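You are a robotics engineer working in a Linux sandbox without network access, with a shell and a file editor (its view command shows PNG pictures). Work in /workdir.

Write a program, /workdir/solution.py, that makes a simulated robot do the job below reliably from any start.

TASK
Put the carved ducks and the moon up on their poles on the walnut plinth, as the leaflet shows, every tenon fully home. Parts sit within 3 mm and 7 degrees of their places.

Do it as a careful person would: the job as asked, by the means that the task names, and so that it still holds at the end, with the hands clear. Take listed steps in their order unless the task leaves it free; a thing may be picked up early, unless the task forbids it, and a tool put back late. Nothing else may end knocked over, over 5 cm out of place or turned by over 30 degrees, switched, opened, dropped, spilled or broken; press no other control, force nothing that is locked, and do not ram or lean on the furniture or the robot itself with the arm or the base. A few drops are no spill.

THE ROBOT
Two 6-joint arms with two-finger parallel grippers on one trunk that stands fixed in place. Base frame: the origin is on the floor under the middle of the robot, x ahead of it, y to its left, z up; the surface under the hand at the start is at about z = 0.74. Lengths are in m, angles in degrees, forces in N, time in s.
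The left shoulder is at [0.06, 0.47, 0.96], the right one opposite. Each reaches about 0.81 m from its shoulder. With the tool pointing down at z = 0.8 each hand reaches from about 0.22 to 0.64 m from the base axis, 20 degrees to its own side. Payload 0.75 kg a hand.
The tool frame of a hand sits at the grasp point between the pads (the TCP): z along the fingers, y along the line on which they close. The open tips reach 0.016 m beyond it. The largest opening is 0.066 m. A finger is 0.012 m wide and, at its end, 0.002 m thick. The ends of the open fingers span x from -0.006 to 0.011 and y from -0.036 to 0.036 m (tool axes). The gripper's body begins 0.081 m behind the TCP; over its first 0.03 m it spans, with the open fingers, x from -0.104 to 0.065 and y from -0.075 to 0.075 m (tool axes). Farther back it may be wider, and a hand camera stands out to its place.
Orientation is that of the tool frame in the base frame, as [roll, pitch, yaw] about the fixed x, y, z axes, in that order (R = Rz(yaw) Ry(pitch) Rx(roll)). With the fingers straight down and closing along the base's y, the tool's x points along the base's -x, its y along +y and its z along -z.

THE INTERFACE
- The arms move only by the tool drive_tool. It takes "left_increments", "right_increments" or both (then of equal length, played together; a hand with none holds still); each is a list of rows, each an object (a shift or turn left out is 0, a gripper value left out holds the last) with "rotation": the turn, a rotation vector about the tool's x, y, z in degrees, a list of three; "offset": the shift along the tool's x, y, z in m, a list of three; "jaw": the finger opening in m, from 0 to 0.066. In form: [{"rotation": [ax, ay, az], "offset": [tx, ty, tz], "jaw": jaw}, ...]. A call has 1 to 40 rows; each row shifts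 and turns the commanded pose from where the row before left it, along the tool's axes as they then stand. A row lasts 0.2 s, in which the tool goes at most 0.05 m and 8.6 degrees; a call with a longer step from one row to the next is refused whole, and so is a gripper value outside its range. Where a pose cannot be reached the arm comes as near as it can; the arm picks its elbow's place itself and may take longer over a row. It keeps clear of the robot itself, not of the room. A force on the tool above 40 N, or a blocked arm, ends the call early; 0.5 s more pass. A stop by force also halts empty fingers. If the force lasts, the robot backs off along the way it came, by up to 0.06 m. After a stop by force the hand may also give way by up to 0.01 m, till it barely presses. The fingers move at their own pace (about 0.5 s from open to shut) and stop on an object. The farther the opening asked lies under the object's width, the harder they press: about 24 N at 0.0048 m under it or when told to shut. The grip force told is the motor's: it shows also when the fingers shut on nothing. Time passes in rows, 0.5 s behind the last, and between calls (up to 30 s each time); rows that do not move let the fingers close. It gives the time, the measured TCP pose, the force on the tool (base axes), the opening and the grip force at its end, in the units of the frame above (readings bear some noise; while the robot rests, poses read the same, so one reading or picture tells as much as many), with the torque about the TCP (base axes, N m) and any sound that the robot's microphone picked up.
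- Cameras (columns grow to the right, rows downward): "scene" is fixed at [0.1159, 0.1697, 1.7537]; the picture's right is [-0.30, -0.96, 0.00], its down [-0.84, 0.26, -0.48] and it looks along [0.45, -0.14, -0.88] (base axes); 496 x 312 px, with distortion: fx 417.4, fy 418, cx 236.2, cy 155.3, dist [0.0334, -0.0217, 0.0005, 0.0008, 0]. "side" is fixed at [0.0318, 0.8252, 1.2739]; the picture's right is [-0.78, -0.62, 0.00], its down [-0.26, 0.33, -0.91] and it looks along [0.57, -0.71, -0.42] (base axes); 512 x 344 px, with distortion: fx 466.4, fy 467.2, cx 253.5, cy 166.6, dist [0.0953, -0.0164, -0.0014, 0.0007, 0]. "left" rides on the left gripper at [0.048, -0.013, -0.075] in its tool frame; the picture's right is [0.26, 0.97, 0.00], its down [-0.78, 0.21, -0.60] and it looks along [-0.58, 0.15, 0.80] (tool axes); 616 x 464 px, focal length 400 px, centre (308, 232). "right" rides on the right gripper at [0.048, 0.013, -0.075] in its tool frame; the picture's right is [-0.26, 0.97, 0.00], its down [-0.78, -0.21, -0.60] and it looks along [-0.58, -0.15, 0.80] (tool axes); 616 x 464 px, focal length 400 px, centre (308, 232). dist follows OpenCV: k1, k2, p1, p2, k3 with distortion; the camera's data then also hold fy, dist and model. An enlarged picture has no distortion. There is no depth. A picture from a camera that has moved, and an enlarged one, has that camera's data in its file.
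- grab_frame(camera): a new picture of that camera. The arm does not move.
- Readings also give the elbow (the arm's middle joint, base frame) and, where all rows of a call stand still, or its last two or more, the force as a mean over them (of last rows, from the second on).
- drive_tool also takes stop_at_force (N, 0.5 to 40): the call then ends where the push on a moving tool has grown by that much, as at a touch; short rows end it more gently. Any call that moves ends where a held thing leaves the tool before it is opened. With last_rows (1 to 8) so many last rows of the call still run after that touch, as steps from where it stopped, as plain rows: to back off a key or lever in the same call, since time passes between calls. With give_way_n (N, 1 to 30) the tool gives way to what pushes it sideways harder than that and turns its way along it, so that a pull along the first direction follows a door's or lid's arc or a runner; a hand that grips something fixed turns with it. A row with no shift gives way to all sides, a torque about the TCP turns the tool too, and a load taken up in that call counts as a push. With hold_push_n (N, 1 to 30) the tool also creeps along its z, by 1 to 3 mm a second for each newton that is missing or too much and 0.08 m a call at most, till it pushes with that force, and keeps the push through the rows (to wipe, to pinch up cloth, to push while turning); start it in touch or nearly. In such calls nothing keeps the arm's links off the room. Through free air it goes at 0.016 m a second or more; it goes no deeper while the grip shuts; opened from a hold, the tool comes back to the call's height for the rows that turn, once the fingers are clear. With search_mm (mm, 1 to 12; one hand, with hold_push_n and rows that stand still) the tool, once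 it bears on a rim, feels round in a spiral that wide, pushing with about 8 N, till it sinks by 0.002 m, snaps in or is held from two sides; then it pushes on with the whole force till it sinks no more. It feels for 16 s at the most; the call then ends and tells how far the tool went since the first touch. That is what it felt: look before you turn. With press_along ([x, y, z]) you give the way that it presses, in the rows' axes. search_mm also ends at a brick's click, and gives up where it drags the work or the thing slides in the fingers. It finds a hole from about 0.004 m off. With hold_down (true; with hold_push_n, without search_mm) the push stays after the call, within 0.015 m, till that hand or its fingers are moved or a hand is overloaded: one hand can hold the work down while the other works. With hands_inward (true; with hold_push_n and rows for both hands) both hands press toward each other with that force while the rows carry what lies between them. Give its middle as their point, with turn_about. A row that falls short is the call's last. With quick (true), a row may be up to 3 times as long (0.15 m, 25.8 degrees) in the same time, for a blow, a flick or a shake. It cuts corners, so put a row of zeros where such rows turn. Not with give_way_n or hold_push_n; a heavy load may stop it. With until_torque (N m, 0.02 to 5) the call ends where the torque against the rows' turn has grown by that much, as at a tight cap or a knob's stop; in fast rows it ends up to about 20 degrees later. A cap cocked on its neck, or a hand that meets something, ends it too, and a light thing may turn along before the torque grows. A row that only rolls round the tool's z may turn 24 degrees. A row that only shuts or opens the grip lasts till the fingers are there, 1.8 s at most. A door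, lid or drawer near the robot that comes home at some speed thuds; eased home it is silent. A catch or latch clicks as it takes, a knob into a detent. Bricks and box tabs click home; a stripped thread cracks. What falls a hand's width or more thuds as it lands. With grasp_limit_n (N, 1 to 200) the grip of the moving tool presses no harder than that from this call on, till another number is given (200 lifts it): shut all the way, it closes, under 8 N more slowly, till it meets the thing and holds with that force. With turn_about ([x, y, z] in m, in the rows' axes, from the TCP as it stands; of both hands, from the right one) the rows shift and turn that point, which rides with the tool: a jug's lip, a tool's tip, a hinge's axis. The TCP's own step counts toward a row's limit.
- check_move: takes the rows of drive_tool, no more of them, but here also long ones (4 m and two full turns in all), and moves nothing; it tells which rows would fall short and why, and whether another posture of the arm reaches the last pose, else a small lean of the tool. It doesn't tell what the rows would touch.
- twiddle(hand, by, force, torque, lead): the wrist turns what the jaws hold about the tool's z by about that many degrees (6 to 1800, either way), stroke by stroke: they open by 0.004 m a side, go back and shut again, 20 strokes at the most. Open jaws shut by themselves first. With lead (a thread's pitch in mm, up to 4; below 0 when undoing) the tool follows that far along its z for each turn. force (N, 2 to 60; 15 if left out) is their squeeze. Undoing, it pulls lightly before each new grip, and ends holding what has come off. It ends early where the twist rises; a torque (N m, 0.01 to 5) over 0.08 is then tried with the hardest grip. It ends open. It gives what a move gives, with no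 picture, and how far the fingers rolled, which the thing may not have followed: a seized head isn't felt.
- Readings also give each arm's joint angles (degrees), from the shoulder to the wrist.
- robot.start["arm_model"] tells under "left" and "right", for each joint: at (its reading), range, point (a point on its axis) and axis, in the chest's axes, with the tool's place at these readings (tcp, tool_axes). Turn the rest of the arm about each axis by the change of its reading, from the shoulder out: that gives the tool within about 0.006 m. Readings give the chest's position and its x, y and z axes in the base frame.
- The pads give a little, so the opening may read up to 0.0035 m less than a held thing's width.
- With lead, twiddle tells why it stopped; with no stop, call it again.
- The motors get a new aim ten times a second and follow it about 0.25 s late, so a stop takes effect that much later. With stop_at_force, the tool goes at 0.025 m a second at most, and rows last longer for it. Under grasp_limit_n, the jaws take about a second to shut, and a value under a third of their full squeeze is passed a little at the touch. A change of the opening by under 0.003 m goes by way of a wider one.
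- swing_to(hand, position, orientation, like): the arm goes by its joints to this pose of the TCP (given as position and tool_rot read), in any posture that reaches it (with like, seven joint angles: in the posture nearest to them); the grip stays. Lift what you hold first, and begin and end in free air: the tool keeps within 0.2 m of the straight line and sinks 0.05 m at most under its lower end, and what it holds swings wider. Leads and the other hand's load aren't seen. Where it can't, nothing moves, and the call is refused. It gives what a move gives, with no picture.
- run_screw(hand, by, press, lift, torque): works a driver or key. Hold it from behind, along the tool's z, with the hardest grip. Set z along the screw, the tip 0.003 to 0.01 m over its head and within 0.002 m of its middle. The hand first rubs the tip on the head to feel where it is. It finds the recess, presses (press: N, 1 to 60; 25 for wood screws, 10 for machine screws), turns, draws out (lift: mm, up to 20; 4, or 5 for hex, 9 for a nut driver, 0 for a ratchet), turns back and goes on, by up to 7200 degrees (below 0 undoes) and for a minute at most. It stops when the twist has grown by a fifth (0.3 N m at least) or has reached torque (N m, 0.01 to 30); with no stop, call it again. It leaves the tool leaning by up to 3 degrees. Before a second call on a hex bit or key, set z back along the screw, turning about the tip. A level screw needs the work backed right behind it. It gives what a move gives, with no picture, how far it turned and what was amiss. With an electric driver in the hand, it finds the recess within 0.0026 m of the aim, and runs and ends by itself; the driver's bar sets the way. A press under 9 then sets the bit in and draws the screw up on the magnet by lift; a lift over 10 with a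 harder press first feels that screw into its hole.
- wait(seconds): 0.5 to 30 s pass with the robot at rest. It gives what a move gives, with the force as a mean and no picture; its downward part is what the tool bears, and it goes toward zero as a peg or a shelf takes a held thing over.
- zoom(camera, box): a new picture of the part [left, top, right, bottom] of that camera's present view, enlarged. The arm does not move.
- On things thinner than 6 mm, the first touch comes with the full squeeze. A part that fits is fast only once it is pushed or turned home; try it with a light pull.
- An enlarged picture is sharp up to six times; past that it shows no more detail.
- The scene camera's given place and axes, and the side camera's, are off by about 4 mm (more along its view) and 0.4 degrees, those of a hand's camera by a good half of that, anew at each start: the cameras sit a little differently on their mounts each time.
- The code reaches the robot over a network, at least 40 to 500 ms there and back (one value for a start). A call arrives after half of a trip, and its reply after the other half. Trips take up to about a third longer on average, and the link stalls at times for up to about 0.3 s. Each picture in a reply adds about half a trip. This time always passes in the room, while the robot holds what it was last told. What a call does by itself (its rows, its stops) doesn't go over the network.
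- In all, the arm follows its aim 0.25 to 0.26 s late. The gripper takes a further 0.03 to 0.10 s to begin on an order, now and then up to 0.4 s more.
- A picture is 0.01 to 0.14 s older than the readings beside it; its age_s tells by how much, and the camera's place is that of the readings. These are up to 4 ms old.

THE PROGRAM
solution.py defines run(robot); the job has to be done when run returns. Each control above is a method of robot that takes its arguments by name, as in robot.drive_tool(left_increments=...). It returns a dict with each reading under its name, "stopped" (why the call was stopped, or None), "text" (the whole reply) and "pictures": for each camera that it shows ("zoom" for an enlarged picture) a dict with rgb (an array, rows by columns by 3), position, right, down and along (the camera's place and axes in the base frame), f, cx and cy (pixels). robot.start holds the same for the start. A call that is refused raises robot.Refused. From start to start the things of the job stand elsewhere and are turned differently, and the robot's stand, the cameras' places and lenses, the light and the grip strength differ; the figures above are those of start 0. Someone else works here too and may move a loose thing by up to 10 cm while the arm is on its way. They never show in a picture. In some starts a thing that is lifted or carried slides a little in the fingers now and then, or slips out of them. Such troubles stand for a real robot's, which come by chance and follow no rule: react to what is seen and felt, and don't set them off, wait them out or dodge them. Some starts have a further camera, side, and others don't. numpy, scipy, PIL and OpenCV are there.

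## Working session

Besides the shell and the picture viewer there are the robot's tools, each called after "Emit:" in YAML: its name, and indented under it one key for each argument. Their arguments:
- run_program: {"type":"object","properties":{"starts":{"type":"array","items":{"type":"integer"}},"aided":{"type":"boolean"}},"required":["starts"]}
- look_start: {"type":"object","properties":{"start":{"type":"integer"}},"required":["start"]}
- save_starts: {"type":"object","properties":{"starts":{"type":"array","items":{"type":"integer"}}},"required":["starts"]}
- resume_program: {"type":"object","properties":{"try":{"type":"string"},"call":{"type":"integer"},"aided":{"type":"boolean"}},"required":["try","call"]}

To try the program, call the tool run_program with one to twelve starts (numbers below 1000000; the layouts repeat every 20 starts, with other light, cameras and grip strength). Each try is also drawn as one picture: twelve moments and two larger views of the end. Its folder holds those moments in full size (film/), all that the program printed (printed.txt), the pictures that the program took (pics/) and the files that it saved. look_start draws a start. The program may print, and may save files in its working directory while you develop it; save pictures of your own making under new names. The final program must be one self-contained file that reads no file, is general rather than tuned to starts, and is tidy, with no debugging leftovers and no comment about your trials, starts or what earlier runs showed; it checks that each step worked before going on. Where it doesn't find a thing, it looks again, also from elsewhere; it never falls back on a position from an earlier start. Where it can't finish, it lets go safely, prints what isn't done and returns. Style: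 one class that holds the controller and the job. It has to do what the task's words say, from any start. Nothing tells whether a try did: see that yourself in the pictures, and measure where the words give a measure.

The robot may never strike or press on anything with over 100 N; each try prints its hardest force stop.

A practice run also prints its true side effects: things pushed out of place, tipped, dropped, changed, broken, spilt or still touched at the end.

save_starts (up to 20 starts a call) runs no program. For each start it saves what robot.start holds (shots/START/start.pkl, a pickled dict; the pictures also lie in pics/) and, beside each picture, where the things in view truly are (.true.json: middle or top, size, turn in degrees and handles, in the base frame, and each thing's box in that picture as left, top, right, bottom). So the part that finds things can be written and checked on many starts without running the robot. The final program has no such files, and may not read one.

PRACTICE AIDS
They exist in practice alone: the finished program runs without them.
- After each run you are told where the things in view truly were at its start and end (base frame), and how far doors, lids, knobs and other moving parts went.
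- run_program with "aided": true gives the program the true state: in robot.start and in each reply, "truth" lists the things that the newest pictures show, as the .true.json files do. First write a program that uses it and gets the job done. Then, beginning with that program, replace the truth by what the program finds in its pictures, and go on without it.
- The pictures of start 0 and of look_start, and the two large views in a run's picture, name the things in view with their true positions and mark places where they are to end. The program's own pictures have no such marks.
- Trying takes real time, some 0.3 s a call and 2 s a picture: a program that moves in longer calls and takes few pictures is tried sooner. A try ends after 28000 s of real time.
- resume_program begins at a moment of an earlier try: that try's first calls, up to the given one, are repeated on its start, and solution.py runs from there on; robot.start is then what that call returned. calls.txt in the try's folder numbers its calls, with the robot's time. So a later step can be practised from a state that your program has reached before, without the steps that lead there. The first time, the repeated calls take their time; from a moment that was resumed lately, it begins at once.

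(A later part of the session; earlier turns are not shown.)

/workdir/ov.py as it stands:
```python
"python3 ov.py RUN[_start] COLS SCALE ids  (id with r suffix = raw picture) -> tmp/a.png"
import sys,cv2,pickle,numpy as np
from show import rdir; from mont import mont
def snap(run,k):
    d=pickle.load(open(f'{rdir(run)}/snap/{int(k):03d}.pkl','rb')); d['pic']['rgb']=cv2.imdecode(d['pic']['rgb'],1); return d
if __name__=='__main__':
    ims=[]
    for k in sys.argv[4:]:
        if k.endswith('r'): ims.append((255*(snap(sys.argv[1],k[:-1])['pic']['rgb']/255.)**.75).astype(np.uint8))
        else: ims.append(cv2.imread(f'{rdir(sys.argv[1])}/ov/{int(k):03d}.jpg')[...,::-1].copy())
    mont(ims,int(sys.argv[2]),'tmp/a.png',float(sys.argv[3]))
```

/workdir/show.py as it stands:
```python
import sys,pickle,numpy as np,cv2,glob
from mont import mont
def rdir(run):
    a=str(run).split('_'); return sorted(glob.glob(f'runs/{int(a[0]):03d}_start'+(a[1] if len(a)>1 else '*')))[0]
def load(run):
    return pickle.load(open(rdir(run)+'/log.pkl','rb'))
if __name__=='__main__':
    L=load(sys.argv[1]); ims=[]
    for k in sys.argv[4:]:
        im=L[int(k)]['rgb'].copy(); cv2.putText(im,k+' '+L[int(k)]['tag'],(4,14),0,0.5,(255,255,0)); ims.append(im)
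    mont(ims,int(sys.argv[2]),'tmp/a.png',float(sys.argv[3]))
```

Emit:
run_program:
  starts: [41,43,46,49,52,55,57,58]

```text
start 41: the program ran to its end; ended at 2344 s after 1567 calls; force stops 0; side effects: lime head is still touched; picture: runs/026_start41/film.png
truly, at the start (base frame, m): walnut plinth middle [0.55, 0.13, 0.758], turned -90.0 degrees; shortest pole middle [0.521, 0.36, 0.787], turned -85.0 degrees; cherry duck body middle [0.587, -0.11, 0.767], turned -90.0 degrees; cherry duck head middle [0.523, -0.216, 0.781], turned -90.0 degrees; short pole middle [0.509, 0.489, 0.8], turned -85.0 degrees; black duck body middle [0.459, -0.11, 0.767], turned -90.0 degrees; black duck head middle [0.651, -0.216, 0.781], turned -90.0 degrees; middle pole middle [0.515, 0.424, 0.812], turned -85.0 degrees; pale duck body middle [0.523, -0.11, 0.767], turned -90.0 degrees; pale duck head middle [0.459, -0.216, 0.781], turned -90.0 degrees; long pole middle [0.609, 0.498, 0.825], turned -85.0 degrees; walnut duck body middle [0.651, -0.11, 0.767], turned -90.0 degrees; walnut duck head middle [0.587, -0.216, 0.781], turned -90.0 degrees; longest pole middle [0.615, 0.433, 0.837], turned -85.0 degrees; gilded moon middle [0.62, 0.369, 0.789], turned -85.0 degrees; green t-shirt middle [0.608, -0.36, 0.784]
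truly, at the end (base frame, m): walnut plinth middle [0.55, 0.13, 0.758], turned -90.0 degrees; shortest pole middle [0.521, 0.202, 0.799], turned 0.0 degrees; cherry duck body middle [0.521, 0.21, 0.84], turned -90.0 degrees; cherry duck head middle [0.437, -0.219, 0.781], turned -91.0 degrees; short pole middle [0.521, 0.058, 0.812], turned -180.0 degrees; black duck body middle [0.521, 0.05, 0.865], turned 90.0 degrees; black duck head middle [0.565, -0.22, 0.781], turned -91.0 degrees; middle pole middle [0.585, 0.015, 0.824], turned 180.0 degrees; pale duck body middle [0.585, 0.006, 0.89], turned 90.0 degrees; pale duck head middle [0.299, -0.468, 0.996], turned 173.0 degrees; long pole middle [0.585, 0.245, 0.837], turned -90.0 degrees; walnut duck body middle [0.585, 0.254, 0.915], turned -91.0 degrees; walnut duck head middle [0.501, -0.22, 0.781], turned -91.0 degrees; longest pole middle [0.585, 0.13, 0.849], turned 179.0 degrees; gilded moon middle [0.585, 0.048, 0.786], turned -124.0 degrees; blue duster middle [0.484, 0.624, 0.755]
:1703
Setback: the moon is not where it was.
[642] found moon True table [576.28  52.04 798.02] z [ 0.68 -0.48  0.55] pics 3
[642] t=1002 FAIL install moon Setback('the moon cannot be passed on') roundabout:1282<route:1267<install:1701
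Setback: the moon cannot be passed on.
[642] GIVEN UP moon
[799] t=1213 FAIL install walnut body Setback('the walnut body did not go into its seat') mount:1681<install:1710
Setback: the walnut body did not go into its seat.
[934] t=1386 FAIL install walnut body Setback('the walnut body did not go into its seat') mount:1681<install:1710
Setback: the walnut body did not go into its seat.
[1073] t=1574 FAIL install walnut body Setback('the walnut body did not go into its seat') mount:1681<install:1710
Setback: the walnut body did not go into its seat.
[1104] found walnut body True table [359.86 220.66 756.68] z [-0.9  -0.08 -0.42] pics 3
[1391] STOP dropped on purpose []
[1391] t=2094 FAIL install cherry body Setback('the cherry body slipped out of the fingers') drive:898<follow:911<travel:1102<approach:1482<install:1707
Setback: the cherry body slipped out of the fingers.
[1423] found cherry body True table [386.13 114.89 759.21] z [-0.  0.  1.] pics 10
[1502] STOP dropped on purpose []
[1502] t=2261 FAIL install pale head Setback('the pale head slipped out of the fingers') drive:898<follow:911<travel:1102<approach:1482<install:1707
Setback: the pale head slipped out of the fingers.
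[1535] found pale head True table [ 381.11 -197.72  778.21] z [ 0.06 -0.96  0.28] pics 10
[1555] t=2325 FAIL install pale head Setback('the pale head is not where it was') see:1014<take:1518<install:1705
Setback: the pale head is not where it was.
[1561] t=2335 FAIL recover pale head False Setback('the pale head cannot be laid down') lay_aside:1617<recover:1736
Setback: the pale head cannot be laid down.
[1563] t=2338 FAIL recover pale head True Setback('the pale head cannot be laid down') lay_aside:1617<recover:1736
Setback: the pale head cannot be laid down.
[1563] GIVEN UP pale head
Stopping: the pale head cannot be laid down.
Not done: cherry head, walnut head, black head.
survey:51 middleP:79 longestP:94 longP:55 longP:40 longP:34 longP:27 longP:12 longP:42 longP:75 paleB:182 moon:56 moon:33 moon:137 moon:44 moon:13 moon:27 moon:0 walnutB:206 walnutB:33 walnutB:140 walnutB:32 walnutB:155 walnutB:46 walnutB:99 shortP:96 shortestP:75 blackB:139 cherryB:66 cherryB:38 cherryB:76 paleH:53 paleH:33 paleH:31 paleH:10 paleH:4 real 4198 cpu 747 MB 286

start 43: the program ran to its end; ended at 1166 s after 691 calls; force stops 0; side effects: moon is still touched; picture: runs/026_start43/film.png
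truly, at the start (base frame, m): walnut plinth middle [0.528, 0.131, 0.758], turned -93.0 degrees; shortest pole middle [0.513, 0.35, 0.787], turned -96.0 degrees; cherry duck body middle [0.587, -0.11, 0.767], turned -90.0 degrees; cherry duck head middle [0.523, -0.215, 0.781], turned -90.0 degrees; short pole middle [0.528, 0.479, 0.8], turned -96.0 degrees; black duck body middle [0.459, -0.11, 0.767], turned -90.0 degrees; black duck head middle [0.651, -0.215, 0.781], turned -90.0 degrees; middle pole middle [0.521, 0.414, 0.812], turned -96.0 degrees; pale duck body middle [0.523, -0.11, 0.767], turned -90.0 degrees; pale duck head middle [0.459, -0.215, 0.781], turned -90.0 degrees; long pole middle [0.627, 0.468, 0.825], turned -96.0 degrees; walnut duck body middle [0.651, -0.11, 0.767], turned -90.0 degrees; walnut duck head middle [0.587, -0.215, 0.781], turned -90.0 degrees; longest pole middle [0.62, 0.403, 0.837], turned -96.0 degrees; gilded moon middle [0.613, 0.339, 0.789], turned -96.0 degrees; duck board middle [0.555, -0.155, 0.751], turned -90.0 degrees
truly, at the end (base frame, m): walnut plinth middle [0.528, 0.131, 0.758], turned -93.0 degrees; shortest pole middle [0.513, 0.35, 0.787], turned -96.0 degrees; cherry duck body middle [0.5, -0.114, 0.767], turned -91.0 degrees; cherry duck head middle [0.434, -0.218, 0.781], turned -91.0 degrees; short pole middle [0.527, 0.479, 0.8], turned -96.0 degrees; black duck body middle [0.372, -0.112, 0.767], turned -91.0 degrees; black duck head middle [0.562, -0.22, 0.781], turned -91.0 degrees; middle pole middle [0.557, 0.014, 0.824], turned 177.0 degrees; pale duck body middle [0.557, 0.006, 0.89], turned 87.0 degrees; pale duck head middle [0.37, -0.217, 0.781], turned -91.0 degrees; long pole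 middle [0.569, 0.244, 0.837], turned 178.0 degrees; walnut duck body middle [0.565, -0.116, 0.767], turned -91.0 degrees; walnut duck head middle [0.498, -0.219, 0.781], turned -91.0 degrees; longest pole middle [0.563, 0.129, 0.849], turned 177.0 degrees; gilded moon middle [0.257, 0.467, 1.024], turned 0.0 degrees; blue duster middle [0.483, 0.624, 0.755]
[0] plan {'middleP': (0, 0.55), 'cherryB': (0, 0.62), 'cherryH': (0, 0.64), 'blackH': (0, 0.72), 'moon': (0, 0.74)}
[57] STOP dropped on purpose []
[57] t=99 FAIL install middle pole Setback('the middle pole slipped out of the fingers') drive:898<follow:911<travel:1102<approach:1482<mount:1663<install:1710
Setback: the middle pole slipped out of the fingers.
[90] found middle pole True table [455.72 299.32 746.96] z [ 0.3  -0.95  0.  ] pics 10
[374] STOP dropped on purpose []
[374] t=660 FAIL install moon Setback('the moon slipped out of the fingers') drive:898<follow:911<travel:1102<approach:1482<mount:1663<install:1710
Setback: the moon slipped out of the fingers.
[407] found moon True table [553.6  365.51 775.3 ] z [-0.   -0.16  0.99] pics 10
[546] t=921 FAIL install moon Setback('the moon did not go into its seat') mount:1681<install:1710
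Setback: the moon did not go into its seat.
[685] t=1144 FAIL install moon Setback('the moon did not go into its seat') mount:1681<install:1710
Setback: the moon did not go into its seat.
[688] t=1160 FAIL recover moon True Setback('the moon cannot be laid down') lay_aside:1617<recover:1736
Setback: the moon cannot be laid down.
[688] GIVEN UP moon
Stopping: the moon cannot be laid down.
Not done: walnut body, short pole, shortest pole, black body, cherry body, pale head, cherry head, walnut head, black head.
survey:56 middleP:43 middleP:42 middleP:79 longestP:96 longP:98 paleB:184 moon:60 moon:41 moon:221 moon:38 moon:184 moon:16 real 2177 cpu 382 MB 276

start 46: the program ran to its end; ended at 3071 s after 1653 calls; force stops 0; side effects: none; picture: runs/026_start46/film.png
truly, at the start (base frame, m): walnut plinth middle [0.55, 0.13, 0.758], turned -90.0 degrees; shortest pole middle [0.52, 0.363, 0.787], turned -90.0 degrees; cherry duck body middle [0.587, -0.11, 0.767], turned -90.0 degrees; cherry duck head middle [0.523, -0.216, 0.781], turned -90.0 degrees; short pole middle [0.521, 0.493, 0.8], turned -90.0 degrees; black duck body middle [0.459, -0.11, 0.767], turned -90.0 degrees; black duck head middle [0.651, -0.216, 0.781], turned -90.0 degrees; middle pole middle [0.521, 0.428, 0.812], turned -90.0 degrees; pale duck body middle [0.523, -0.11, 0.767], turned -90.0 degrees; pale duck head middle [0.459, -0.216, 0.781], turned -90.0 degrees; long pole middle [0.621, 0.492, 0.825], turned -90.0 degrees; walnut duck body middle [0.651, -0.11, 0.767], turned -90.0 degrees; walnut duck head middle [0.587, -0.216, 0.781], turned -90.0 degrees; longest pole middle [0.621, 0.427, 0.837], turned -90.0 degrees; gilded moon middle [0.62,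 0.362, 0.789], turned -90.0 degrees; blue duster middle [0.484, 0.624, 0.755]
truly, at the end (base frame, m): walnut plinth middle [0.55, 0.13, 0.758], turned -90.0 degrees; shortest pole middle [0.521, 0.202, 0.799], turned -2.0 degrees; cherry duck body middle [0.522, 0.211, 0.84], turned -95.0 degrees; cherry duck head middle [0.518, 0.172, 0.868], turned -95.0 degrees; short pole middle [0.521, 0.058, 0.812], turned 0.0 degrees; black duck body middle [0.521, 0.05, 0.865], turned 91.0 degrees; black duck head middle [0.521, 0.089, 0.893], turned 91.0 degrees; middle pole middle [0.651, 0.018, 0.748], turned 4.0 degrees; pale duck body middle [0.51, -0.107, 0.767], turned -90.0 degrees; pale duck head middle [0.446, -0.213, 0.781], turned -90.0 degrees; long pole middle [0.585, 0.245, 0.837], turned 179.0 degrees; walnut duck body middle [0.585, 0.254, 0.915], turned -91.0 degrees; walnut duck head middle [0.584, 0.215, 0.943], turned -91.0 degrees; longest pole middle [0.585, 0.13, 0.849], turned -89.0 degrees; gilded moon middle [0.585, 0.13, 0.946], turned -89.0 degrees; blue duster middle [0.484, 0.624, 0.755]
e the fingers cannot get at it.
[115] found middle pole True table [651.85  16.24 746.69] z [-0.07  1.    0.  ] pics 3
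[115] NO GRIP middle pole
[115] t=204 FAIL install middle pole Setback('the middle pole lies where the fingers cannot get at it') rake_stroke:1573<rake:1580<install:1703
Setback: the middle pole lies where the fingers cannot get at it.
[141] found middle pole True table [651.8   16.29 746.71] z [-0.07  1.    0.  ] pics 3
[141] NO GRIP middle pole
[141] t=242 FAIL install middle pole Setback('the middle pole lies where the fingers cannot get at it') rake_stroke:1573<rake:1580<install:1703
Setback: the middle pole lies where the fingers cannot get at it.
[141] GIVEN UP middle pole
[278] STOP dropped on purpose []
[278] t=518 FAIL install moon Setback('the moon slipped out of the fingers') drive:898<follow:911<travel:1102<approach:1482<mount:1663<install:1710
Setback: the moon slipped out of the fingers.
[311] found moon True table [675.21 356.44 763.31] z [0.67 0.06 0.74] pics 10
[547] t=985 FAIL install walnut body Setback('the walnut body did not go into its seat') mount:1681<install:1710
Setback: the walnut body did not go into its seat.
[945] t=1751 FAIL install cherry body Setback('the cherry body did not go into its seat') mount:1681<install:1710
Setback: the cherry body did not go into its seat.
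[1078] t=1984 FAIL install cherry body Setback('the cherry body did not go into its seat') mount:1681<install:1710
Setback: the cherry body did not go into its seat.
[1213] t=2218 FAIL install cherry body Setback('the cherry body did not go into its seat') mount:1681<install:1710
Setback: the cherry body did not go into its seat.
[1246] found cherry body True table [354.98  55.17 756.29] z [ 0.99  0.1  -0.02] pics 3
[1426] STOP dropped on purpose []
[1426] t=2648 FAIL install walnut head Setback('the walnut head slipped out of the fingers') drive:898<follow:911<travel:1102<approach:1482<mount:1663<install:1710
Setback: the walnut head slipped out of the fingers.
[1460] found walnut head True table [425.2  205.66 748.01] z [-1.    0.05  0.01] pics 10
All parts are home.
survey:64 middleP:53 middleP:52 middleP:0 middleP:36 middleP:0 middleP:37 middleP:0 longestP:89 longP:105 moon:76 moon:46 moon:84 walnutB:336 walnutB:45 walnutB:54 shortP:107 shortestP:96 blackB:165 cherryB:299 cherryB:44 cherryB:189 cherryB:41 cherryB:192 cherryB:62 cherryB:86 cherryH:164 walnutH:118 walnutH:44 walnutH:90 blackH:204 return:51 review:29 real 5162 cpu 767 MB 262

start 49: the program ran to its end; ended at 1892 s after 1207 calls; force stops 1, the hardest at 40 N; side effects: none; picture: runs/026_start49/film.png
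truly, at the start (base frame, m): walnut plinth middle [0.537, 0.127, 0.758], turned -99.0 degrees; shortest pole middle [0.522, 0.343, 0.787], turned -94.0 degrees; cherry duck body middle [0.587, -0.11, 0.767], turned -90.0 degrees; cherry duck head middle [0.523, -0.216, 0.781], turned -90.0 degrees; short pole middle [0.531, 0.473, 0.8], turned -94.0 degrees; black duck body middle [0.459, -0.11, 0.767], turned -90.0 degrees; black duck head middle [0.651, -0.216, 0.781], turned -90.0 degrees; middle pole middle [0.527, 0.408, 0.812], turned -94.0 degrees; pale duck body middle [0.523, -0.11, 0.767], turned -90.0 degrees; pale duck head middle [0.459, -0.216, 0.781], turned -90.0 degrees; long pole middle [0.631, 0.465, 0.825], turned -94.0 degrees; walnut duck body middle [0.651, -0.11, 0.767], turned -90.0 degrees; walnut duck head middle [0.587, -0.216, 0.781], turned -90.0 degrees; longest pole middle [0.626, 0.4, 0.837], turned -94.0 degrees; gilded moon middle [0.622, 0.336, 0.789], turned -94.0 degrees; blue duster middle [0.484, 0.624, 0.755]
truly, at the end (base frame, m): walnut plinth middle [0.536, 0.127, 0.758], turned -99.0 degrees; shortest pole middle [0.519, 0.203, 0.799], turned -8.0 degrees; cherry duck body middle [0.52, 0.211, 0.84], turned -98.0 degrees; cherry duck head middle [0.515, 0.173, 0.868], turned -97.0 degrees; short pole middle [0.497, 0.06, 0.812], turned 171.0 degrees; black duck body middle [0.496, 0.052, 0.865], turned 82.0 degrees; black duck head middle [0.227, 0.084, 0.747], turned 85.0 degrees; middle pole middle [0.352, 0.117, 0.748], turned -16.0 degrees; pale duck body middle [0.5, -0.111, 0.767], turned -87.0 degrees; pale duck head middle [0.445, -0.216, 0.781], turned -90.0 degrees; long pole middle [0.589, 0.235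, 0.837], turned -99.0 degrees; walnut duck body middle [0.591, 0.243, 0.915], turned -100.0 degrees; walnut duck head middle [0.585, 0.205, 0.943], turned -100.0 degrees; longest pole middle [0.571, 0.121, 0.849], turned -99.0 degrees; gilded moon middle [0.571, 0.122, 0.946], turned -99.0 degrees; blue duster middle [0.484, 0.624, 0.755]
ed on its way') drive:900<follow:911<settle:934<grasp:1498<take:1509<install:1705
Setback: the left arm was stopped on its way.
[205] GIVEN UP middle pole
[743] STOP dropped on purpose []
[743] t=1186 FAIL install cherry body Setback('the cherry body slipped out of the fingers') drive:898<follow:911<travel:1102<approach:1482<install:1707
Setback: the cherry body slipped out of the fingers.
[774] found cherry body True table [522.26 -97.05 768.9 ] z [-0.01  0.    1.  ] pics 10
[952] STOP dropped on purpose []
[952] t=1534 FAIL install walnut head Setback('the walnut head slipped out of the fingers') drive:898<follow:911<travel:1102<approach:1482<install:1707
Setback: the walnut head slipped out of the fingers.
[984] found walnut head True table [307.42  38.47 745.68] z [ 0.93  0.38 -0.01] pics 10
[1083] STOP dropped on purpose []
[1083] t=1731 FAIL install black head Setback('the black head slipped out of the fingers') drive:898<follow:911<travel:1102<approach:1482<install:1707
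Setback: the black head slipped out of the fingers.
[1115] found black head True table [234.52  79.24 745.1 ] z [ 0.99 -0.11 -0.03] pics 10
[1115] NO GRIP black head
[1115] t=1768 FAIL install black head Setback('the black head lies where the fingers cannot get at it') rake_stroke:1573<rake:1580<install:1703
Setback: the black head lies where the fingers cannot get at it.
[1140] found black head True table [234.45  79.35 744.79] z [ 0.99 -0.11 -0.02] pics 3
[1140] NO GRIP black head
[1140] t=1796 FAIL install black head Setback('the black head lies where the fingers cannot get at it') rake_stroke:1573<rake:1580<install:1703
Setback: the black head lies where the fingers cannot get at it.
[1164] found black head True table [234.49  79.25 744.52] z [ 0.99 -0.11 -0.02] pics 3
[1164] NO GRIP black head
[1164] t=1825 FAIL install black head Setback('the black head lies where the fingers cannot get at it') rake_stroke:1573<rake:1580<install:1703
Setback: the black head lies where the fingers cannot get at it.
[1164] GIVEN UP black head
[1205] found black head True table [234.62  79.22 744.15] z [ 0.99 -0.11 -0.02] pics 3
All parts are home.
survey:49 middleP:42 middleP:27 middleP:44 middleP:37 middleP:44 middleP:49 middleP:31 longestP:127 longP:82 moon:88 walnutB:185 shortP:92 shortestP:90 blackB:133 cherryB:61 cherryB:37 cherryB:117 cherryH:138 walnutH:57 walnutH:35 walnutH:109 blackH:53 blackH:37 blackH:0 blackH:28 blackH:0 blackH:29 blackH:0 return:27 review:22 real 3355 cpu 613 MB 270

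start 52: the program ran to its end; ended at 1662 s after 820 calls; force stops 0; side effects: moon is still touched; picture: runs/026_start52/film.png
truly, at the start (base frame, m): walnut plinth middle [0.55, 0.13, 0.758], turned -90.0 degrees; shortest pole middle [0.517, 0.355, 0.787], turned -95.0 degrees; cherry duck body middle [0.587, -0.11, 0.767], turned -90.0 degrees; cherry duck head middle [0.523, -0.216, 0.781], turned -90.0 degrees; short pole middle [0.529, 0.484, 0.8], turned -95.0 degrees; black duck body middle [0.459, -0.11, 0.767], turned -90.0 degrees; black duck head middle [0.651, -0.216, 0.781], turned -90.0 degrees; middle pole middle [0.523, 0.42, 0.812], turned -95.0 degrees; pale duck body middle [0.523, -0.11, 0.767], turned -90.0 degrees; pale duck head middle [0.459, -0.216, 0.781], turned -90.0 degrees; long pole middle [0.629, 0.475, 0.825], turned -95.0 degrees; walnut duck body middle [0.651, -0.11, 0.767], turned -90.0 degrees; walnut duck head middle [0.587, -0.216, 0.781], turned -90.0 degrees; longest pole middle [0.622, 0.41, 0.837], turned -95.0 degrees; gilded moon middle [0.616, 0.346, 0.789], turned -95.0 degrees; duck board middle [0.555, -0.155, 0.751], turned -90.0 degrees
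truly, at the end (base frame, m): walnut plinth middle [0.55, 0.13, 0.758], turned -90.0 degrees; shortest pole middle [0.513, 0.356, 0.787], turned -95.0 degrees; cherry duck body middle [0.494, -0.114, 0.767], turned -90.0 degrees; cherry duck head middle [0.429, -0.218, 0.781], turned -90.0 degrees; short pole middle [0.527, 0.485, 0.8], turned -97.0 degrees; black duck body middle [0.366, -0.113, 0.767], turned -90.0 degrees; black duck head middle [0.557, -0.219, 0.781], turned -90.0 degrees; middle pole middle [0.585, 0.015, 0.824], turned 180.0 degrees; pale duck body middle [0.585, 0.006, 0.89], turned 90.0 degrees; pale duck head middle [0.365, -0.218, 0.781], turned -90.0 degrees; long pole middle [0.585, 0.245, 0.837], turned -91.0 degrees; walnut duck body middle [0.558, -0.114, 0.767], turned -91.0 degrees; walnut duck head middle [0.493, -0.218, 0.781], turned -90.0 degrees; longest pole middle [0.585, 0.13, 0.849], turned 90.0 degrees; gilded moon middle [0.267, -0.468, 1.022], turned 0.0 degrees; blue duster middle [0.484, 0.624, 0.755]
[0] plan {'longestP': (0, 0.89), 'paleB': (1, 0.72), 'walnutH': (0, 0.43), 'cherryH': (0, 0.64), 'moon': (0, 0.15)}
[115] STOP dropped on purpose []
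[115] t=224 FAIL install longest pole Setback('the left arm was stopped on its way') drive:900<follow:911<travel:1102<approach:1482<mount:1663<install:1710
Setback: the left arm was stopped on its way.
[157] found longest pole True table [342.53 107.88 748.5 ] z [ 0.28  0.96 -0.  ] pics 10
[345] STOP dropped on purpose []
[345] t=689 FAIL install pale body Setback('the pale body slipped out of the fingers') drive:898<follow:911<travel:1102<approach:1482<mount:1663<install:1710
Setback: the pale body slipped out of the fingers.
[380] found pale body True table [367.25 181.67 780.23] z [-0.99  0.13 -0.07] pics 13
[384] t=770 FAIL install pale body Setback('the pale body is not where it was') see:1014<grasp:1493<take:1509<install:1705
Setback: the pale body is not where it was.
[417] found pale body True table [370.06 186.63 755.57] z [-0.99  0.16 -0.01] pics 10
[497] STOP dropped on purpose []
[497] t=990 FAIL install moon Setback('the moon slipped out of the fingers') drive:898<follow:911<travel:1102<approach:1482<mount:1663<install:1710
Setback: the moon slipped out of the fingers.
[531] found moon True table [638.28 592.09 763.87] z [ 0.02  0.29 -0.96] pics 11
[764] t=1555 FAIL install moon Setback('the moon never came to a grip that suits its seat') install:1711
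Setback: the moon never came to a grip that suits its seat.
[814] t=1648 FAIL install moon Setback('the moon cannot be passed on') roundabout:1282<route:1267<install:1701
Setback: the moon cannot be passed on.
[816] t=1655 FAIL recover moon True Setback('the moon cannot be laid down') lay_aside:1617<recover:1736
Setback: the moon cannot be laid down.
[816] GIVEN UP moon
Stopping: the moon cannot be laid down.
Not done: walnut body, short pole, shortest pole, black body, cherry body, pale head, cherry head, walnut head, black head.
survey:66 middleP:96 longestP:62 longestP:80 longestP:99 longP:120 paleB:166 paleB:70 paleB:11 paleB:59 paleB:93 moon:68 moon:55 moon:511 moon:34 moon:59 moon:7 real 2660 cpu 462 MB 267

start 55: the program ran to its end; ended at 4386 s after 1935 calls; force stops 0; side effects: none; picture: runs/026_start55/film.png
truly, at the start (base frame, m): walnut plinth middle [0.536, 0.133, 0.758], turned -91.0 degrees; shortest pole middle [0.506, 0.357, 0.787], turned -98.0 degrees; cherry duck body middle [0.587, -0.11, 0.767], turned -90.0 degrees; cherry duck head middle [0.523, -0.216, 0.781], turned -90.0 degrees; short pole middle [0.524, 0.486, 0.8], turned -98.0 degrees; black duck body middle [0.459, -0.11, 0.767], turned -90.0 degrees; black duck head middle [0.651, -0.216, 0.781], turned -90.0 degrees; middle pole middle [0.515, 0.421, 0.812], turned -98.0 degrees; pale duck body middle [0.523, -0.11, 0.767], turned -90.0 degrees; pale duck head middle [0.459, -0.216, 0.781], turned -90.0 degrees; long pole middle [0.623, 0.472, 0.825], turned -98.0 degrees; walnut duck body middle [0.651, -0.11, 0.767], turned -90.0 degrees; walnut duck head middle [0.587, -0.216, 0.781], turned -90.0 degrees; longest pole middle [0.614, 0.407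, 0.837], turned -98.0 degrees; gilded moon middle [0.605, 0.343, 0.789], turned -98.0 degrees; green t-shirt middle [0.608, -0.36, 0.784]
truly, at the end (base frame, m): walnut plinth middle [0.536, 0.133, 0.758], turned -91.0 degrees; shortest pole middle [0.508, 0.205, 0.799], turned -1.0 degrees; cherry duck body middle [0.509, 0.214, 0.84], turned -90.0 degrees; cherry duck head middle [0.134, 0.015, 0.747], turned 136.0 degrees; short pole middle [0.506, 0.061, 0.812], turned 180.0 degrees; black duck body middle [0.506, 0.053, 0.865], turned 90.0 degrees; black duck head middle [0.505, 0.092, 0.893], turned 92.0 degrees; middle pole middle [0.568, 0.017, 0.824], turned -91.0 degrees; pale duck body middle [0.568, 0.008, 0.89], turned 89.0 degrees; pale duck head middle [0.568, 0.047, 0.918], turned 89.0 degrees; long pole middle [0.574, 0.247, 0.837], turned 179.0 degrees; walnut duck body middle [0.574, 0.255, 0.915], turned -89.0 degrees; walnut duck head middle [0.574, 0.216, 0.943], turned -89.0 degrees; longest pole middle [0.571, 0.132, 0.849], turned 180.0 degrees; gilded moon middle [0.674, 0.214, 0.762], turned -96.0 degrees; blue duster middle [0.484, 0.624, 0.755]
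: the moon cannot be passed on.
[509] GIVEN UP moon
[533] STOP dropped on purpose []
[533] t=1060 FAIL install walnut body Setback('the walnut body slipped out of the fingers') drive:898<follow:911<travel:1102<approach:1482<install:1707
Setback: the walnut body slipped out of the fingers.
[565] found walnut body True table [345.87  10.58 755.99] z [-0.7   0.72 -0.  ] pics 10
[1066] STOP dropped on purpose []
[1066] t=2193 FAIL install cherry head Setback('the cherry head slipped out of the fingers') drive:898<follow:911<travel:1102<approach:1482<mount:1663<install:1710
Setback: the cherry head slipped out of the fingers.
[1134] found cherry head True table [ 491.69 -199.56  813.15] z [-0.01  0.02  1.  ] pics 45
[1137] t=2457 FAIL install cherry head Setback('the cherry head is not where it was') see:1014<grasp:1493<take:1509<install:1705
Setback: the cherry head is not where it was.
[1236] found cherry head True table [ 489.93 -199.76  843.45] z [ 0.21 -0.29 -0.94] pics 67
[1240] t=2837 FAIL install cherry head Setback('the cherry head is not where it was') see:1014<grasp:1493<take:1509<install:1705
Setback: the cherry head is not where it was.
[1278] found cherry head True table [ 487.25 -189.99  834.46] z [ 0.35 -0.73 -0.58] pics 15
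[1282] t=2922 FAIL install cherry head Setback('the cherry head is not where it was') see:1014<grasp:1493<take:1509<install:1705
Setback: the cherry head is not where it was.
[1282] GIVEN UP cherry head
[1308] STOP dropped on purpose []
[1308] t=2985 FAIL install walnut head Setback('the walnut head slipped out of the fingers') drive:898<follow:911<travel:1102<approach:1482<install:1707
Setback: the walnut head slipped out of the fingers.
[1340] found walnut head True table [460.65 -16.06 748.01] z [-0.99 -0.14  0.01] pics 10
[1562] t=3464 FAIL install walnut head Setback('the walnut head never came to a grip that suits its seat') install:1711
Setback: the walnut head never came to a grip that suits its seat.
[1933] found cherry head True table [497.85 197.84 881.94] z [-0.29  0.05  0.96] pics 67
All parts are home.
survey:68 middleP:54 middleP:54 middleP:161 longestP:121 longP:114 paleB:234 moon:70 moon:52 moon:0 moon:38 moon:0 moon:38 moon:0 walnutB:50 walnutB:63 walnutB:143 shortP:116 shortestP:113 blackB:227 cherryB:224 paleH:119 cherryH:130 cherryH:252 cherryH:12 cherryH:368 cherryH:11 cherryH:73 cherryH:12 walnutH:54 walnutH:49 walnutH:430 walnutH:32 walnutH:314 blackH:162 return:50 review:356 real 6867 cpu 1566 MB 266

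start 57: the program ran to its end; ended at 376 s after 182 calls; force stops 0; side effects: long pole is still touched; picture: runs/026_start57/film.png
truly, at the start (base frame, m): walnut plinth middle [0.55, 0.132, 0.758], turned -98.0 degrees; shortest pole middle [0.51, 0.345, 0.787], turned -90.0 degrees; cherry duck body middle [0.587, -0.11, 0.767], turned -90.0 degrees; cherry duck head middle [0.523, -0.216, 0.781], turned -90.0 degrees; short pole middle [0.51, 0.475, 0.8], turned -90.0 degrees; black duck body middle [0.459, -0.11, 0.767], turned -90.0 degrees; black duck head middle [0.651, -0.216, 0.781], turned -90.0 degrees; middle pole middle [0.51, 0.41, 0.812], turned -90.0 degrees; pale duck body middle [0.523, -0.11, 0.767], turned -90.0 degrees; pale duck head middle [0.459, -0.216, 0.781], turned -90.0 degrees; long pole middle [0.61, 0.475, 0.825], turned -90.0 degrees; walnut duck body middle [0.651, -0.11, 0.767], turned -90.0 degrees; walnut duck head middle [0.587, -0.216, 0.781], turned -90.0 degrees; longest pole middle [0.61, 0.41, 0.837], turned -90.0 degrees; gilded moon middle [0.61, 0.345, 0.789], turned -90.0 degrees; blue duster middle [0.484, 0.624, 0.755]
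truly, at the end (base frame, m): walnut plinth middle [0.55, 0.132, 0.758], turned -98.0 degrees; shortest pole middle [0.509, 0.344, 0.787], turned -89.0 degrees; cherry duck body middle [0.587, -0.11, 0.767], turned -90.0 degrees; cherry duck head middle [0.523, -0.216, 0.781], turned -90.0 degrees; short pole middle [0.509, 0.474, 0.8], turned -90.0 degrees; black duck body middle [0.459, -0.11, 0.767], turned -90.0 degrees; black duck head middle [0.651, -0.216, 0.781], turned -90.0 degrees; middle pole middle [0.569, 0.013, 0.824], turned 172.0 degrees; pale duck body middle [0.523, -0.11, 0.767], turned -90.0 degrees; pale duck head middle [0.459, -0.216, 0.781], turned -90.0 degrees; long pole middle [0.271, 0.472, 0.939], turned -90.0 degrees; walnut duck body middle [0.651, -0.11, 0.767], turned -90.0 degrees; walnut duck head middle [0.587, -0.216, 0.781], turned -90.0 degrees; longest pole middle [0.585, 0.127, 0.849], turned -97.0 degrees; gilded moon middle [0.609, 0.346, 0.789], turned -89.0 degrees; blue duster middle [0.484, 0.624, 0.755]
[0] plan {'longP': (0, 0.86), 'walnutB': (1, 0.92), 'paleH': (0, 0.77), 'walnutH': (1, 0.65)}
[167] STOP dropped on purpose []
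[167] t=322 FAIL install long pole Setback('the left arm was stopped on its way') drive:900<follow:911<travel:1102<approach:1482<mount:1663<install:1710
Setback: the left arm was stopped on its way.
[172] t=332 FAIL recover long pole False Setback('the long pole cannot be laid down') lay_aside:1617<recover:1736
Setback: the long pole cannot be laid down.
[177] t=345 FAIL recover long pole False Setback('the long pole cannot be laid down') lay_aside:1617<recover:1736
Setback: the long pole cannot be laid down.
[179] t=354 FAIL recover long pole True Setback('the long pole cannot be laid down') lay_aside:1617<recover:1736
Setback: the long pole cannot be laid down.
[179] GIVEN UP long pole
Stopping: the long pole cannot be laid down.
Not done: pale body, moon, short pole, shortest pole, black body, cherry body, pale head, cherry head, black head.
survey:59 middleP:99 longestP:106 longP:57 longP:10 longP:13 longP:9 real 670 cpu 129 MB 247

start 58: the program ran to its end; ended at 3244 s after 1885 calls; force stops 0; side effects: none; picture: runs/026_start58/film.png
truly, at the start (base frame, m): walnut plinth middle [0.529, 0.129, 0.758], turned -90.0 degrees; shortest pole middle [0.51, 0.361, 0.787], turned -95.0 degrees; cherry duck body middle [0.587, -0.11, 0.767], turned -90.0 degrees; cherry duck head middle [0.523, -0.215, 0.781], turned -90.0 degrees; short pole middle [0.522, 0.491, 0.8], turned -95.0 degrees; black duck body middle [0.459, -0.11, 0.767], turned -90.0 degrees; black duck head middle [0.651, -0.215, 0.781], turned -90.0 degrees; middle pole middle [0.516, 0.426, 0.812], turned -95.0 degrees; pale duck body middle [0.523, -0.11, 0.767], turned -90.0 degrees; pale duck head middle [0.459, -0.215, 0.781], turned -90.0 degrees; long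 pole middle [0.622, 0.482, 0.825], turned -95.0 degrees; walnut duck body middle [0.651, -0.11, 0.767], turned -90.0 degrees; walnut duck head middle [0.587, -0.215, 0.781], turned -90.0 degrees; longest pole middle [0.616, 0.417, 0.837], turned -95.0 degrees; gilded moon middle [0.61, 0.352, 0.789], turned -95.0 degrees; duck board middle [0.555, -0.155, 0.751], turned -90.0 degrees
truly, at the end (base frame, m): walnut plinth middle [0.529, 0.129, 0.758], turned -90.0 degrees; shortest pole middle [0.499, 0.2, 0.799], turned 0.0 degrees; cherry duck body middle [0.5, 0.209, 0.84], turned -90.0 degrees; cherry duck head middle [0.5, 0.169, 0.868], turned -90.0 degrees; short pole middle [0.5, 0.057, 0.812], turned -180.0 degrees; black duck body middle [0.5, 0.048, 0.865], turned 90.0 degrees; black duck head middle [0.5, 0.087, 0.893], turned 91.0 degrees; middle pole middle [0.564, 0.014, 0.824], turned -179.0 degrees; pale duck body middle [0.564, 0.005, 0.89], turned 91.0 degrees; pale duck head middle [0.563, 0.044, 0.918], turned 91.0 degrees; long pole middle [0.563, 0.244, 0.837], turned 179.0 degrees; walnut duck body middle [0.564, 0.252, 0.915], turned -92.0 degrees; walnut duck head middle [0.562, 0.213, 0.943], turned -91.0 degrees; longest pole middle [0.564, 0.129, 0.849], turned 0.0 degrees; gilded moon middle [0.564, 0.129, 0.946], turned -90.0 degrees; blue duster middle [0.483, 0.624, 0.755]
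[0] plan {'longestP': (0, 0.75), 'cherryB': (0, 0.71), 'walnutH': (1, 0.26), 'cherryH': (1, 0.73)}
[115] STOP dropped on purpose []
[115] t=208 FAIL install longest pole Setback('the longest pole slipped out of the fingers') drive:898<follow:911<travel:1102<approach:1482<mount:1663<install:1710
Setback: the longest pole slipped out of the fingers.
[148] found longest pole True table [633.44 232.94 747.56] z [-0.22  0.97 -0.  ] pics 10
[633] t=1095 FAIL install walnut body Setback('the walnut body did not go into its seat') mount:1681<install:1710
Setback: the walnut body did not go into its seat.
[767] t=1293 FAIL install walnut body Setback('the walnut body did not go into its seat') mount:1681<install:1710
Setback: the walnut body did not go into its seat.
[905] t=1508 FAIL install walnut body Setback('the walnut body did not go into its seat') mount:1681<install:1710
Setback: the walnut body did not go into its seat.
[938] found walnut body True table [355.96 215.72 760.15] z [ 1.    0.07 -0.  ] pics 3
[1284] STOP dropped on purpose []
[1284] t=2218 FAIL install cherry body Setback('the cherry body slipped out of the fingers') drive:898<follow:911<travel:1102<approach:1482<install:1707
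Setback: the cherry body slipped out of the fingers.
[1317] found cherry body True table [211.67  12.43 754.94] z [ 0.47  0.88 -0.01] pics 10
[1493] STOP dropped on purpose []
[1493] t=2581 FAIL install cherry head Setback('the cherry head slipped out of the fingers') drive:898<follow:911<travel:1102<approach:1482<mount:1663<install:1710
Setback: the cherry head slipped out of the fingers.
[1526] found cherry head True table [418.39 251.69 750.14] z [ 0.56 -0.83  0.01] pics 10
[1682] STOP dropped on purpose []
[1682] t=2909 FAIL install walnut head Setback('the walnut head slipped out of the fingers') drive:898<follow:911<travel:1102<approach:1482<mount:1663<install:1710
Setback: the walnut head slipped out of the fingers.
[1714] found walnut head True table [303.74 171.42 749.75] z [-0.16  0.99  0.01] pics 10
All parts are home.
survey:59 middleP:85 longestP:65 longestP:48 longestP:124 longP:93 paleB:233 moon:110 walnutB:280 walnutB:32 walnutB:167 walnutB:38 walnutB:178 walnutB:55 walnutB:180 shortP:115 shortestP:98 blackB:197 cherryB:64 cherryB:44 cherryB:86 paleH:124 cherryH:109 cherryH:38 cherryH:183 walnutH:106 walnutH:37 walnutH:76 blackH:151 return:45 review:23 real 5497 cpu 854 MB 289
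```

```bash
cd /workdir
grep -n "===== install walnut body" -A75 runs/026_start58/notes.txt | grep -v "measure\|checkpoint" | cut -c1-150 | head -75
```

```text
362:[472] ===== install walnut body t=815
363-[472] route walnut body 2.8s cost 7.6 right (10, 0, 14) [ 0.    0.26 -0.97] -> left (-11.5, 0, 13.7)
364-[472] grasp walnut body right
365-[476] pic 139 right f400 2.3s board:86 walnutB:88 cherryB:87 walnutH:80 blackH:81
366-[480] pic 140 right f400 3.6s board:85 walnutB:86 cherryB:83 walnutH:63 blackH:73
367-[488] shut [-1.26 -0.35  0.91  0.11 -0.15 -0.04] [ 8.9  5.1 -0.1] [-0.08  0.03  0.  ] 30.5 31.3
368-[494] pic 141 right f400 1.6s board:80 cherryB:88 blackH:66 walnutB:89
369-[494] in hand [-0.88 -0.13  1.76 -0.41  0.47 -0.55] [0.25 0.29 0.56 0.72 0.59 0.23] 30.5 30.6
370-[494] route walnut body 1.1s cost 6.1 right None [-0.    0.26 -0.97] -> left (-11.5, 0, 13.7)
371-[495] grasp walnut body left
372-[500] pic 142 left f400 7.4s plinth:87 board:86 middleP:80 paleB:85 blackB:63 cherryB:84 walnutH:83 walnutB:80
373-[500] pic 143 right f400 1.2s walnutB:87
374-[505] pic 144 left f400 1.2s plinth:82 board:85 middleP:78 paleB:86 blackB:69 cherryB:82 walnutH:79 walnutB:84
375-[505] pic 145 right f400 0.6s walnutB:86
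376-[514] shut [ 1.1   0.34 -0.48  0.08  0.24 -0.12] [ 2.2 -2.1  0.1] [ 0.24  0.23 -0.02] 26.9 30.8
377-[521] pic 146 left f400 2.4s plinth:86 board:84 middleP:81 paleH:75 cherryH:82 walnutH:83 walnutB:84
378-[521] pic 147 right f400 0.7s walnutB:79
379-[522] in hand [-2.06 -0.19 -0.45 -4.99  1.06  0.86] [0.39 0.61 0.17 0.81 0.24 0.64] 26.9 31.1
380-[522] route walnut body 0.1s cost 2.9 left None [-0.05 -0.76 -0.65]
381-[522] mount walnut body
383-[528] pic 148 right f400 1.1s rack:84 longestP:87 longP:83 moon:87 shortP:67 shortestP:69 walnutB:81
384-[528] pic 149 left f400 1.1s longP:77 walnutB:85
385-[528]    see [-0.57 -0.95 44.56 -0.41 -0.47 -0.3 ] [0.41 0.43 0.24 0.77 0.37 0.66]
386-[529]    glide [ 1.29  0.38 20.44 -0.43 -0.14  0.01] [-5.5  1.2  3.8]
387-[530]    settle [ 0.01  1.45 20.8   0.18 -0.19  0.31] [-3.5  2.   2.6]
388-[536] pic 150 right f1440 2.4s longestP:90 longP:86 moon:89 walnutB:66
389-[536] pic 151 left f400 1.5s longP:76 walnutB:71
390-[536] pic 152 scene f2568 0.7s plinth:87 rack:87 longestP:71 longP:80 moon:87 walnutB:77
391-[536] pic 153 side f2785 0.4s walnutB:58
392-[536] RECALL walnut body 0.71
393-[536] pic 150 right f1440 1.4s longestP:89 longP:85 moon:89 walnutB:55
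394-[536] pic 151 left f400 0.9s longP:61 walnutB:82
395-[536] pic 152 scene f2568 0.7s plinth:86 rack:86 longestP:72 longP:82 moon:86 walnutB:67
396-[536] pic 153 side f2785 0.2s walnutB:55
397-[536] recall walnut body 0.85
398-[536]    see [ 2.02 -0.6  20.48 -0.08 -0.02  0.97] [0.18 0.18 0.1  0.36 0.18 0.24]
399-[538]    settle [-1.16 -0.06 16.9  -0.22 -0.07  0.22] [-5.7  1.9  4.3]
400-[539]    glide [-0.38 -0.92 13.61  0.02 -0.54 -0.09] [-4.8  1.9  4.6]
401-[540]    glide [-0.55  1.78 13.71  0.45 -0.29  0.06] [-6.   1.7  6.6]
402-[541]    glide [ 1.66  0.16 13.57  0.55 -0.3  -0.11] [1.9 0.9 6.8]
403-[542]    glide [ 0.13  0.91 13.29  0.54 -0.13  0.06] [1.5 0.1 6.3]
404-[543]    glide [-0.66  0.71 13.18  0.52 -0.14  0.02] [ 2.2 -0.9  9.1]
405-[544]    glide [-0.04  0.49 13.44  0.08 -0.26 -0.06] [1.4 0.1 8.8]
406-[545]    glide [-0.22 -1.61 13.54 -0.93  1.06  0.05] [ 5.4 -0.4 -3. ]
407-[549] pic 154 right f1442 2.3s longestP:90 longP:88 moon:90 walnutB:79
408-[549] pic 155 left f400 1.5s longP:77 walnutB:65
409-[549] RECALL walnut body 0.65
410-[549] pic 154 right f1442 0.9s longestP:90 longP:87 moon:90 walnutB:49
411-[549] pic 155 left f400 0.6s longP:79 walnutB:79
412-[549] recall walnut body 0.84
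413-[549]    see [-1.11  0.05 13.35 -1.27  0.98 -1.54] [0.24 0.23 0.12 0.46 0.22 0.43]
414-[550]    glide [ 1.41 -2.3  16.1  -1.49  0.16 -0.44] [ 7.4 -1.  -5.3]
415-[552]    settle [-0.02 -0.53 18.46 -0.17  0.56 -0.07] [-4.3  2.2  0.9]
416-[558] pic 156 right f1451 1.8s longestP:90 longP:86 moon:90 walnutB:74
417-[558] pic 157 left f400 2.2s longP:77 walnutB:72
418-[558] pic 158 scene f2568 0.6s plinth:87 rack:85 longestP:71 longP:79 moon:86 walnutB:85
419-[558] pic 159 side f2785 0.4s walnutB:62
420-[558] RECALL walnut body 0.72
421-[558] pic 156 right f1451 0.9s longestP:90 longP:86 moon:89 walnutB:55
422-[558] pic 157 left f400 0.8s longP:75 walnutB:77
423-[558] pic 158 scene f2568 1.1s plinth:87 rack:85 longestP:70 longP:82 moon:86 walnutB:69
424-[558] pic 159 side f2785 0.2s walnutB:36
425-[558] recall walnut body 0.85
426-[558]    see [ 1.34 -1.61 18.73  1.07  0.19 -0.23] [0.19 0.19 0.11 0.4  0.19 0.31]
427-[560]    settle [ 0.16 -0.57 18.05 -0.18 -0.05  0.11] [-5.6  1.6  4.4]
428-[561]    glide [-0.33  0.58 13.73  0.16 -0.72 -0.14] [-5.6  1.   5.9]
429-[562]    glide [-0.36  0.7  13.77  0.31 -0.08  0.23] [ 5.3  0.8 -3.3]
430-[563]    glide [-0.37 -0.03 13.38  0.46 -0.2  -0.04] [ 0.1 -0.8  7.4]
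431-[564]    glide [-0.31  0.39 13.2   0.35 -0.28  0.2 ] [-0.7  0.7  9. ]
432-[565]    glide [-0.72  0.3  13.11  0.45 -0.26  0.11] [-2.7  1.1 12.3]
433-[566]    glide [-0.14  0.46 12.97  0.51 -0.05 -0.11] [-4.5  0.8 13.3]
434-[567]    glide [ 1.04  0.51 13.72 -0.88  1.27 -0.21] [ 6.1 -1.  -2.3]
435-[571] pic 160 right f1440 1.5s longestP:90 longP:87 moon:89 walnutB:78
436-[571] pic 161 left f400 1.8s longP:74 walnutB:70
437-[571] RECALL walnut body 0.7
```

```bash
cd /workdir && python3 ov.py 26_58 2 1.3 149 151 150 154
```

```text
(no output)
```

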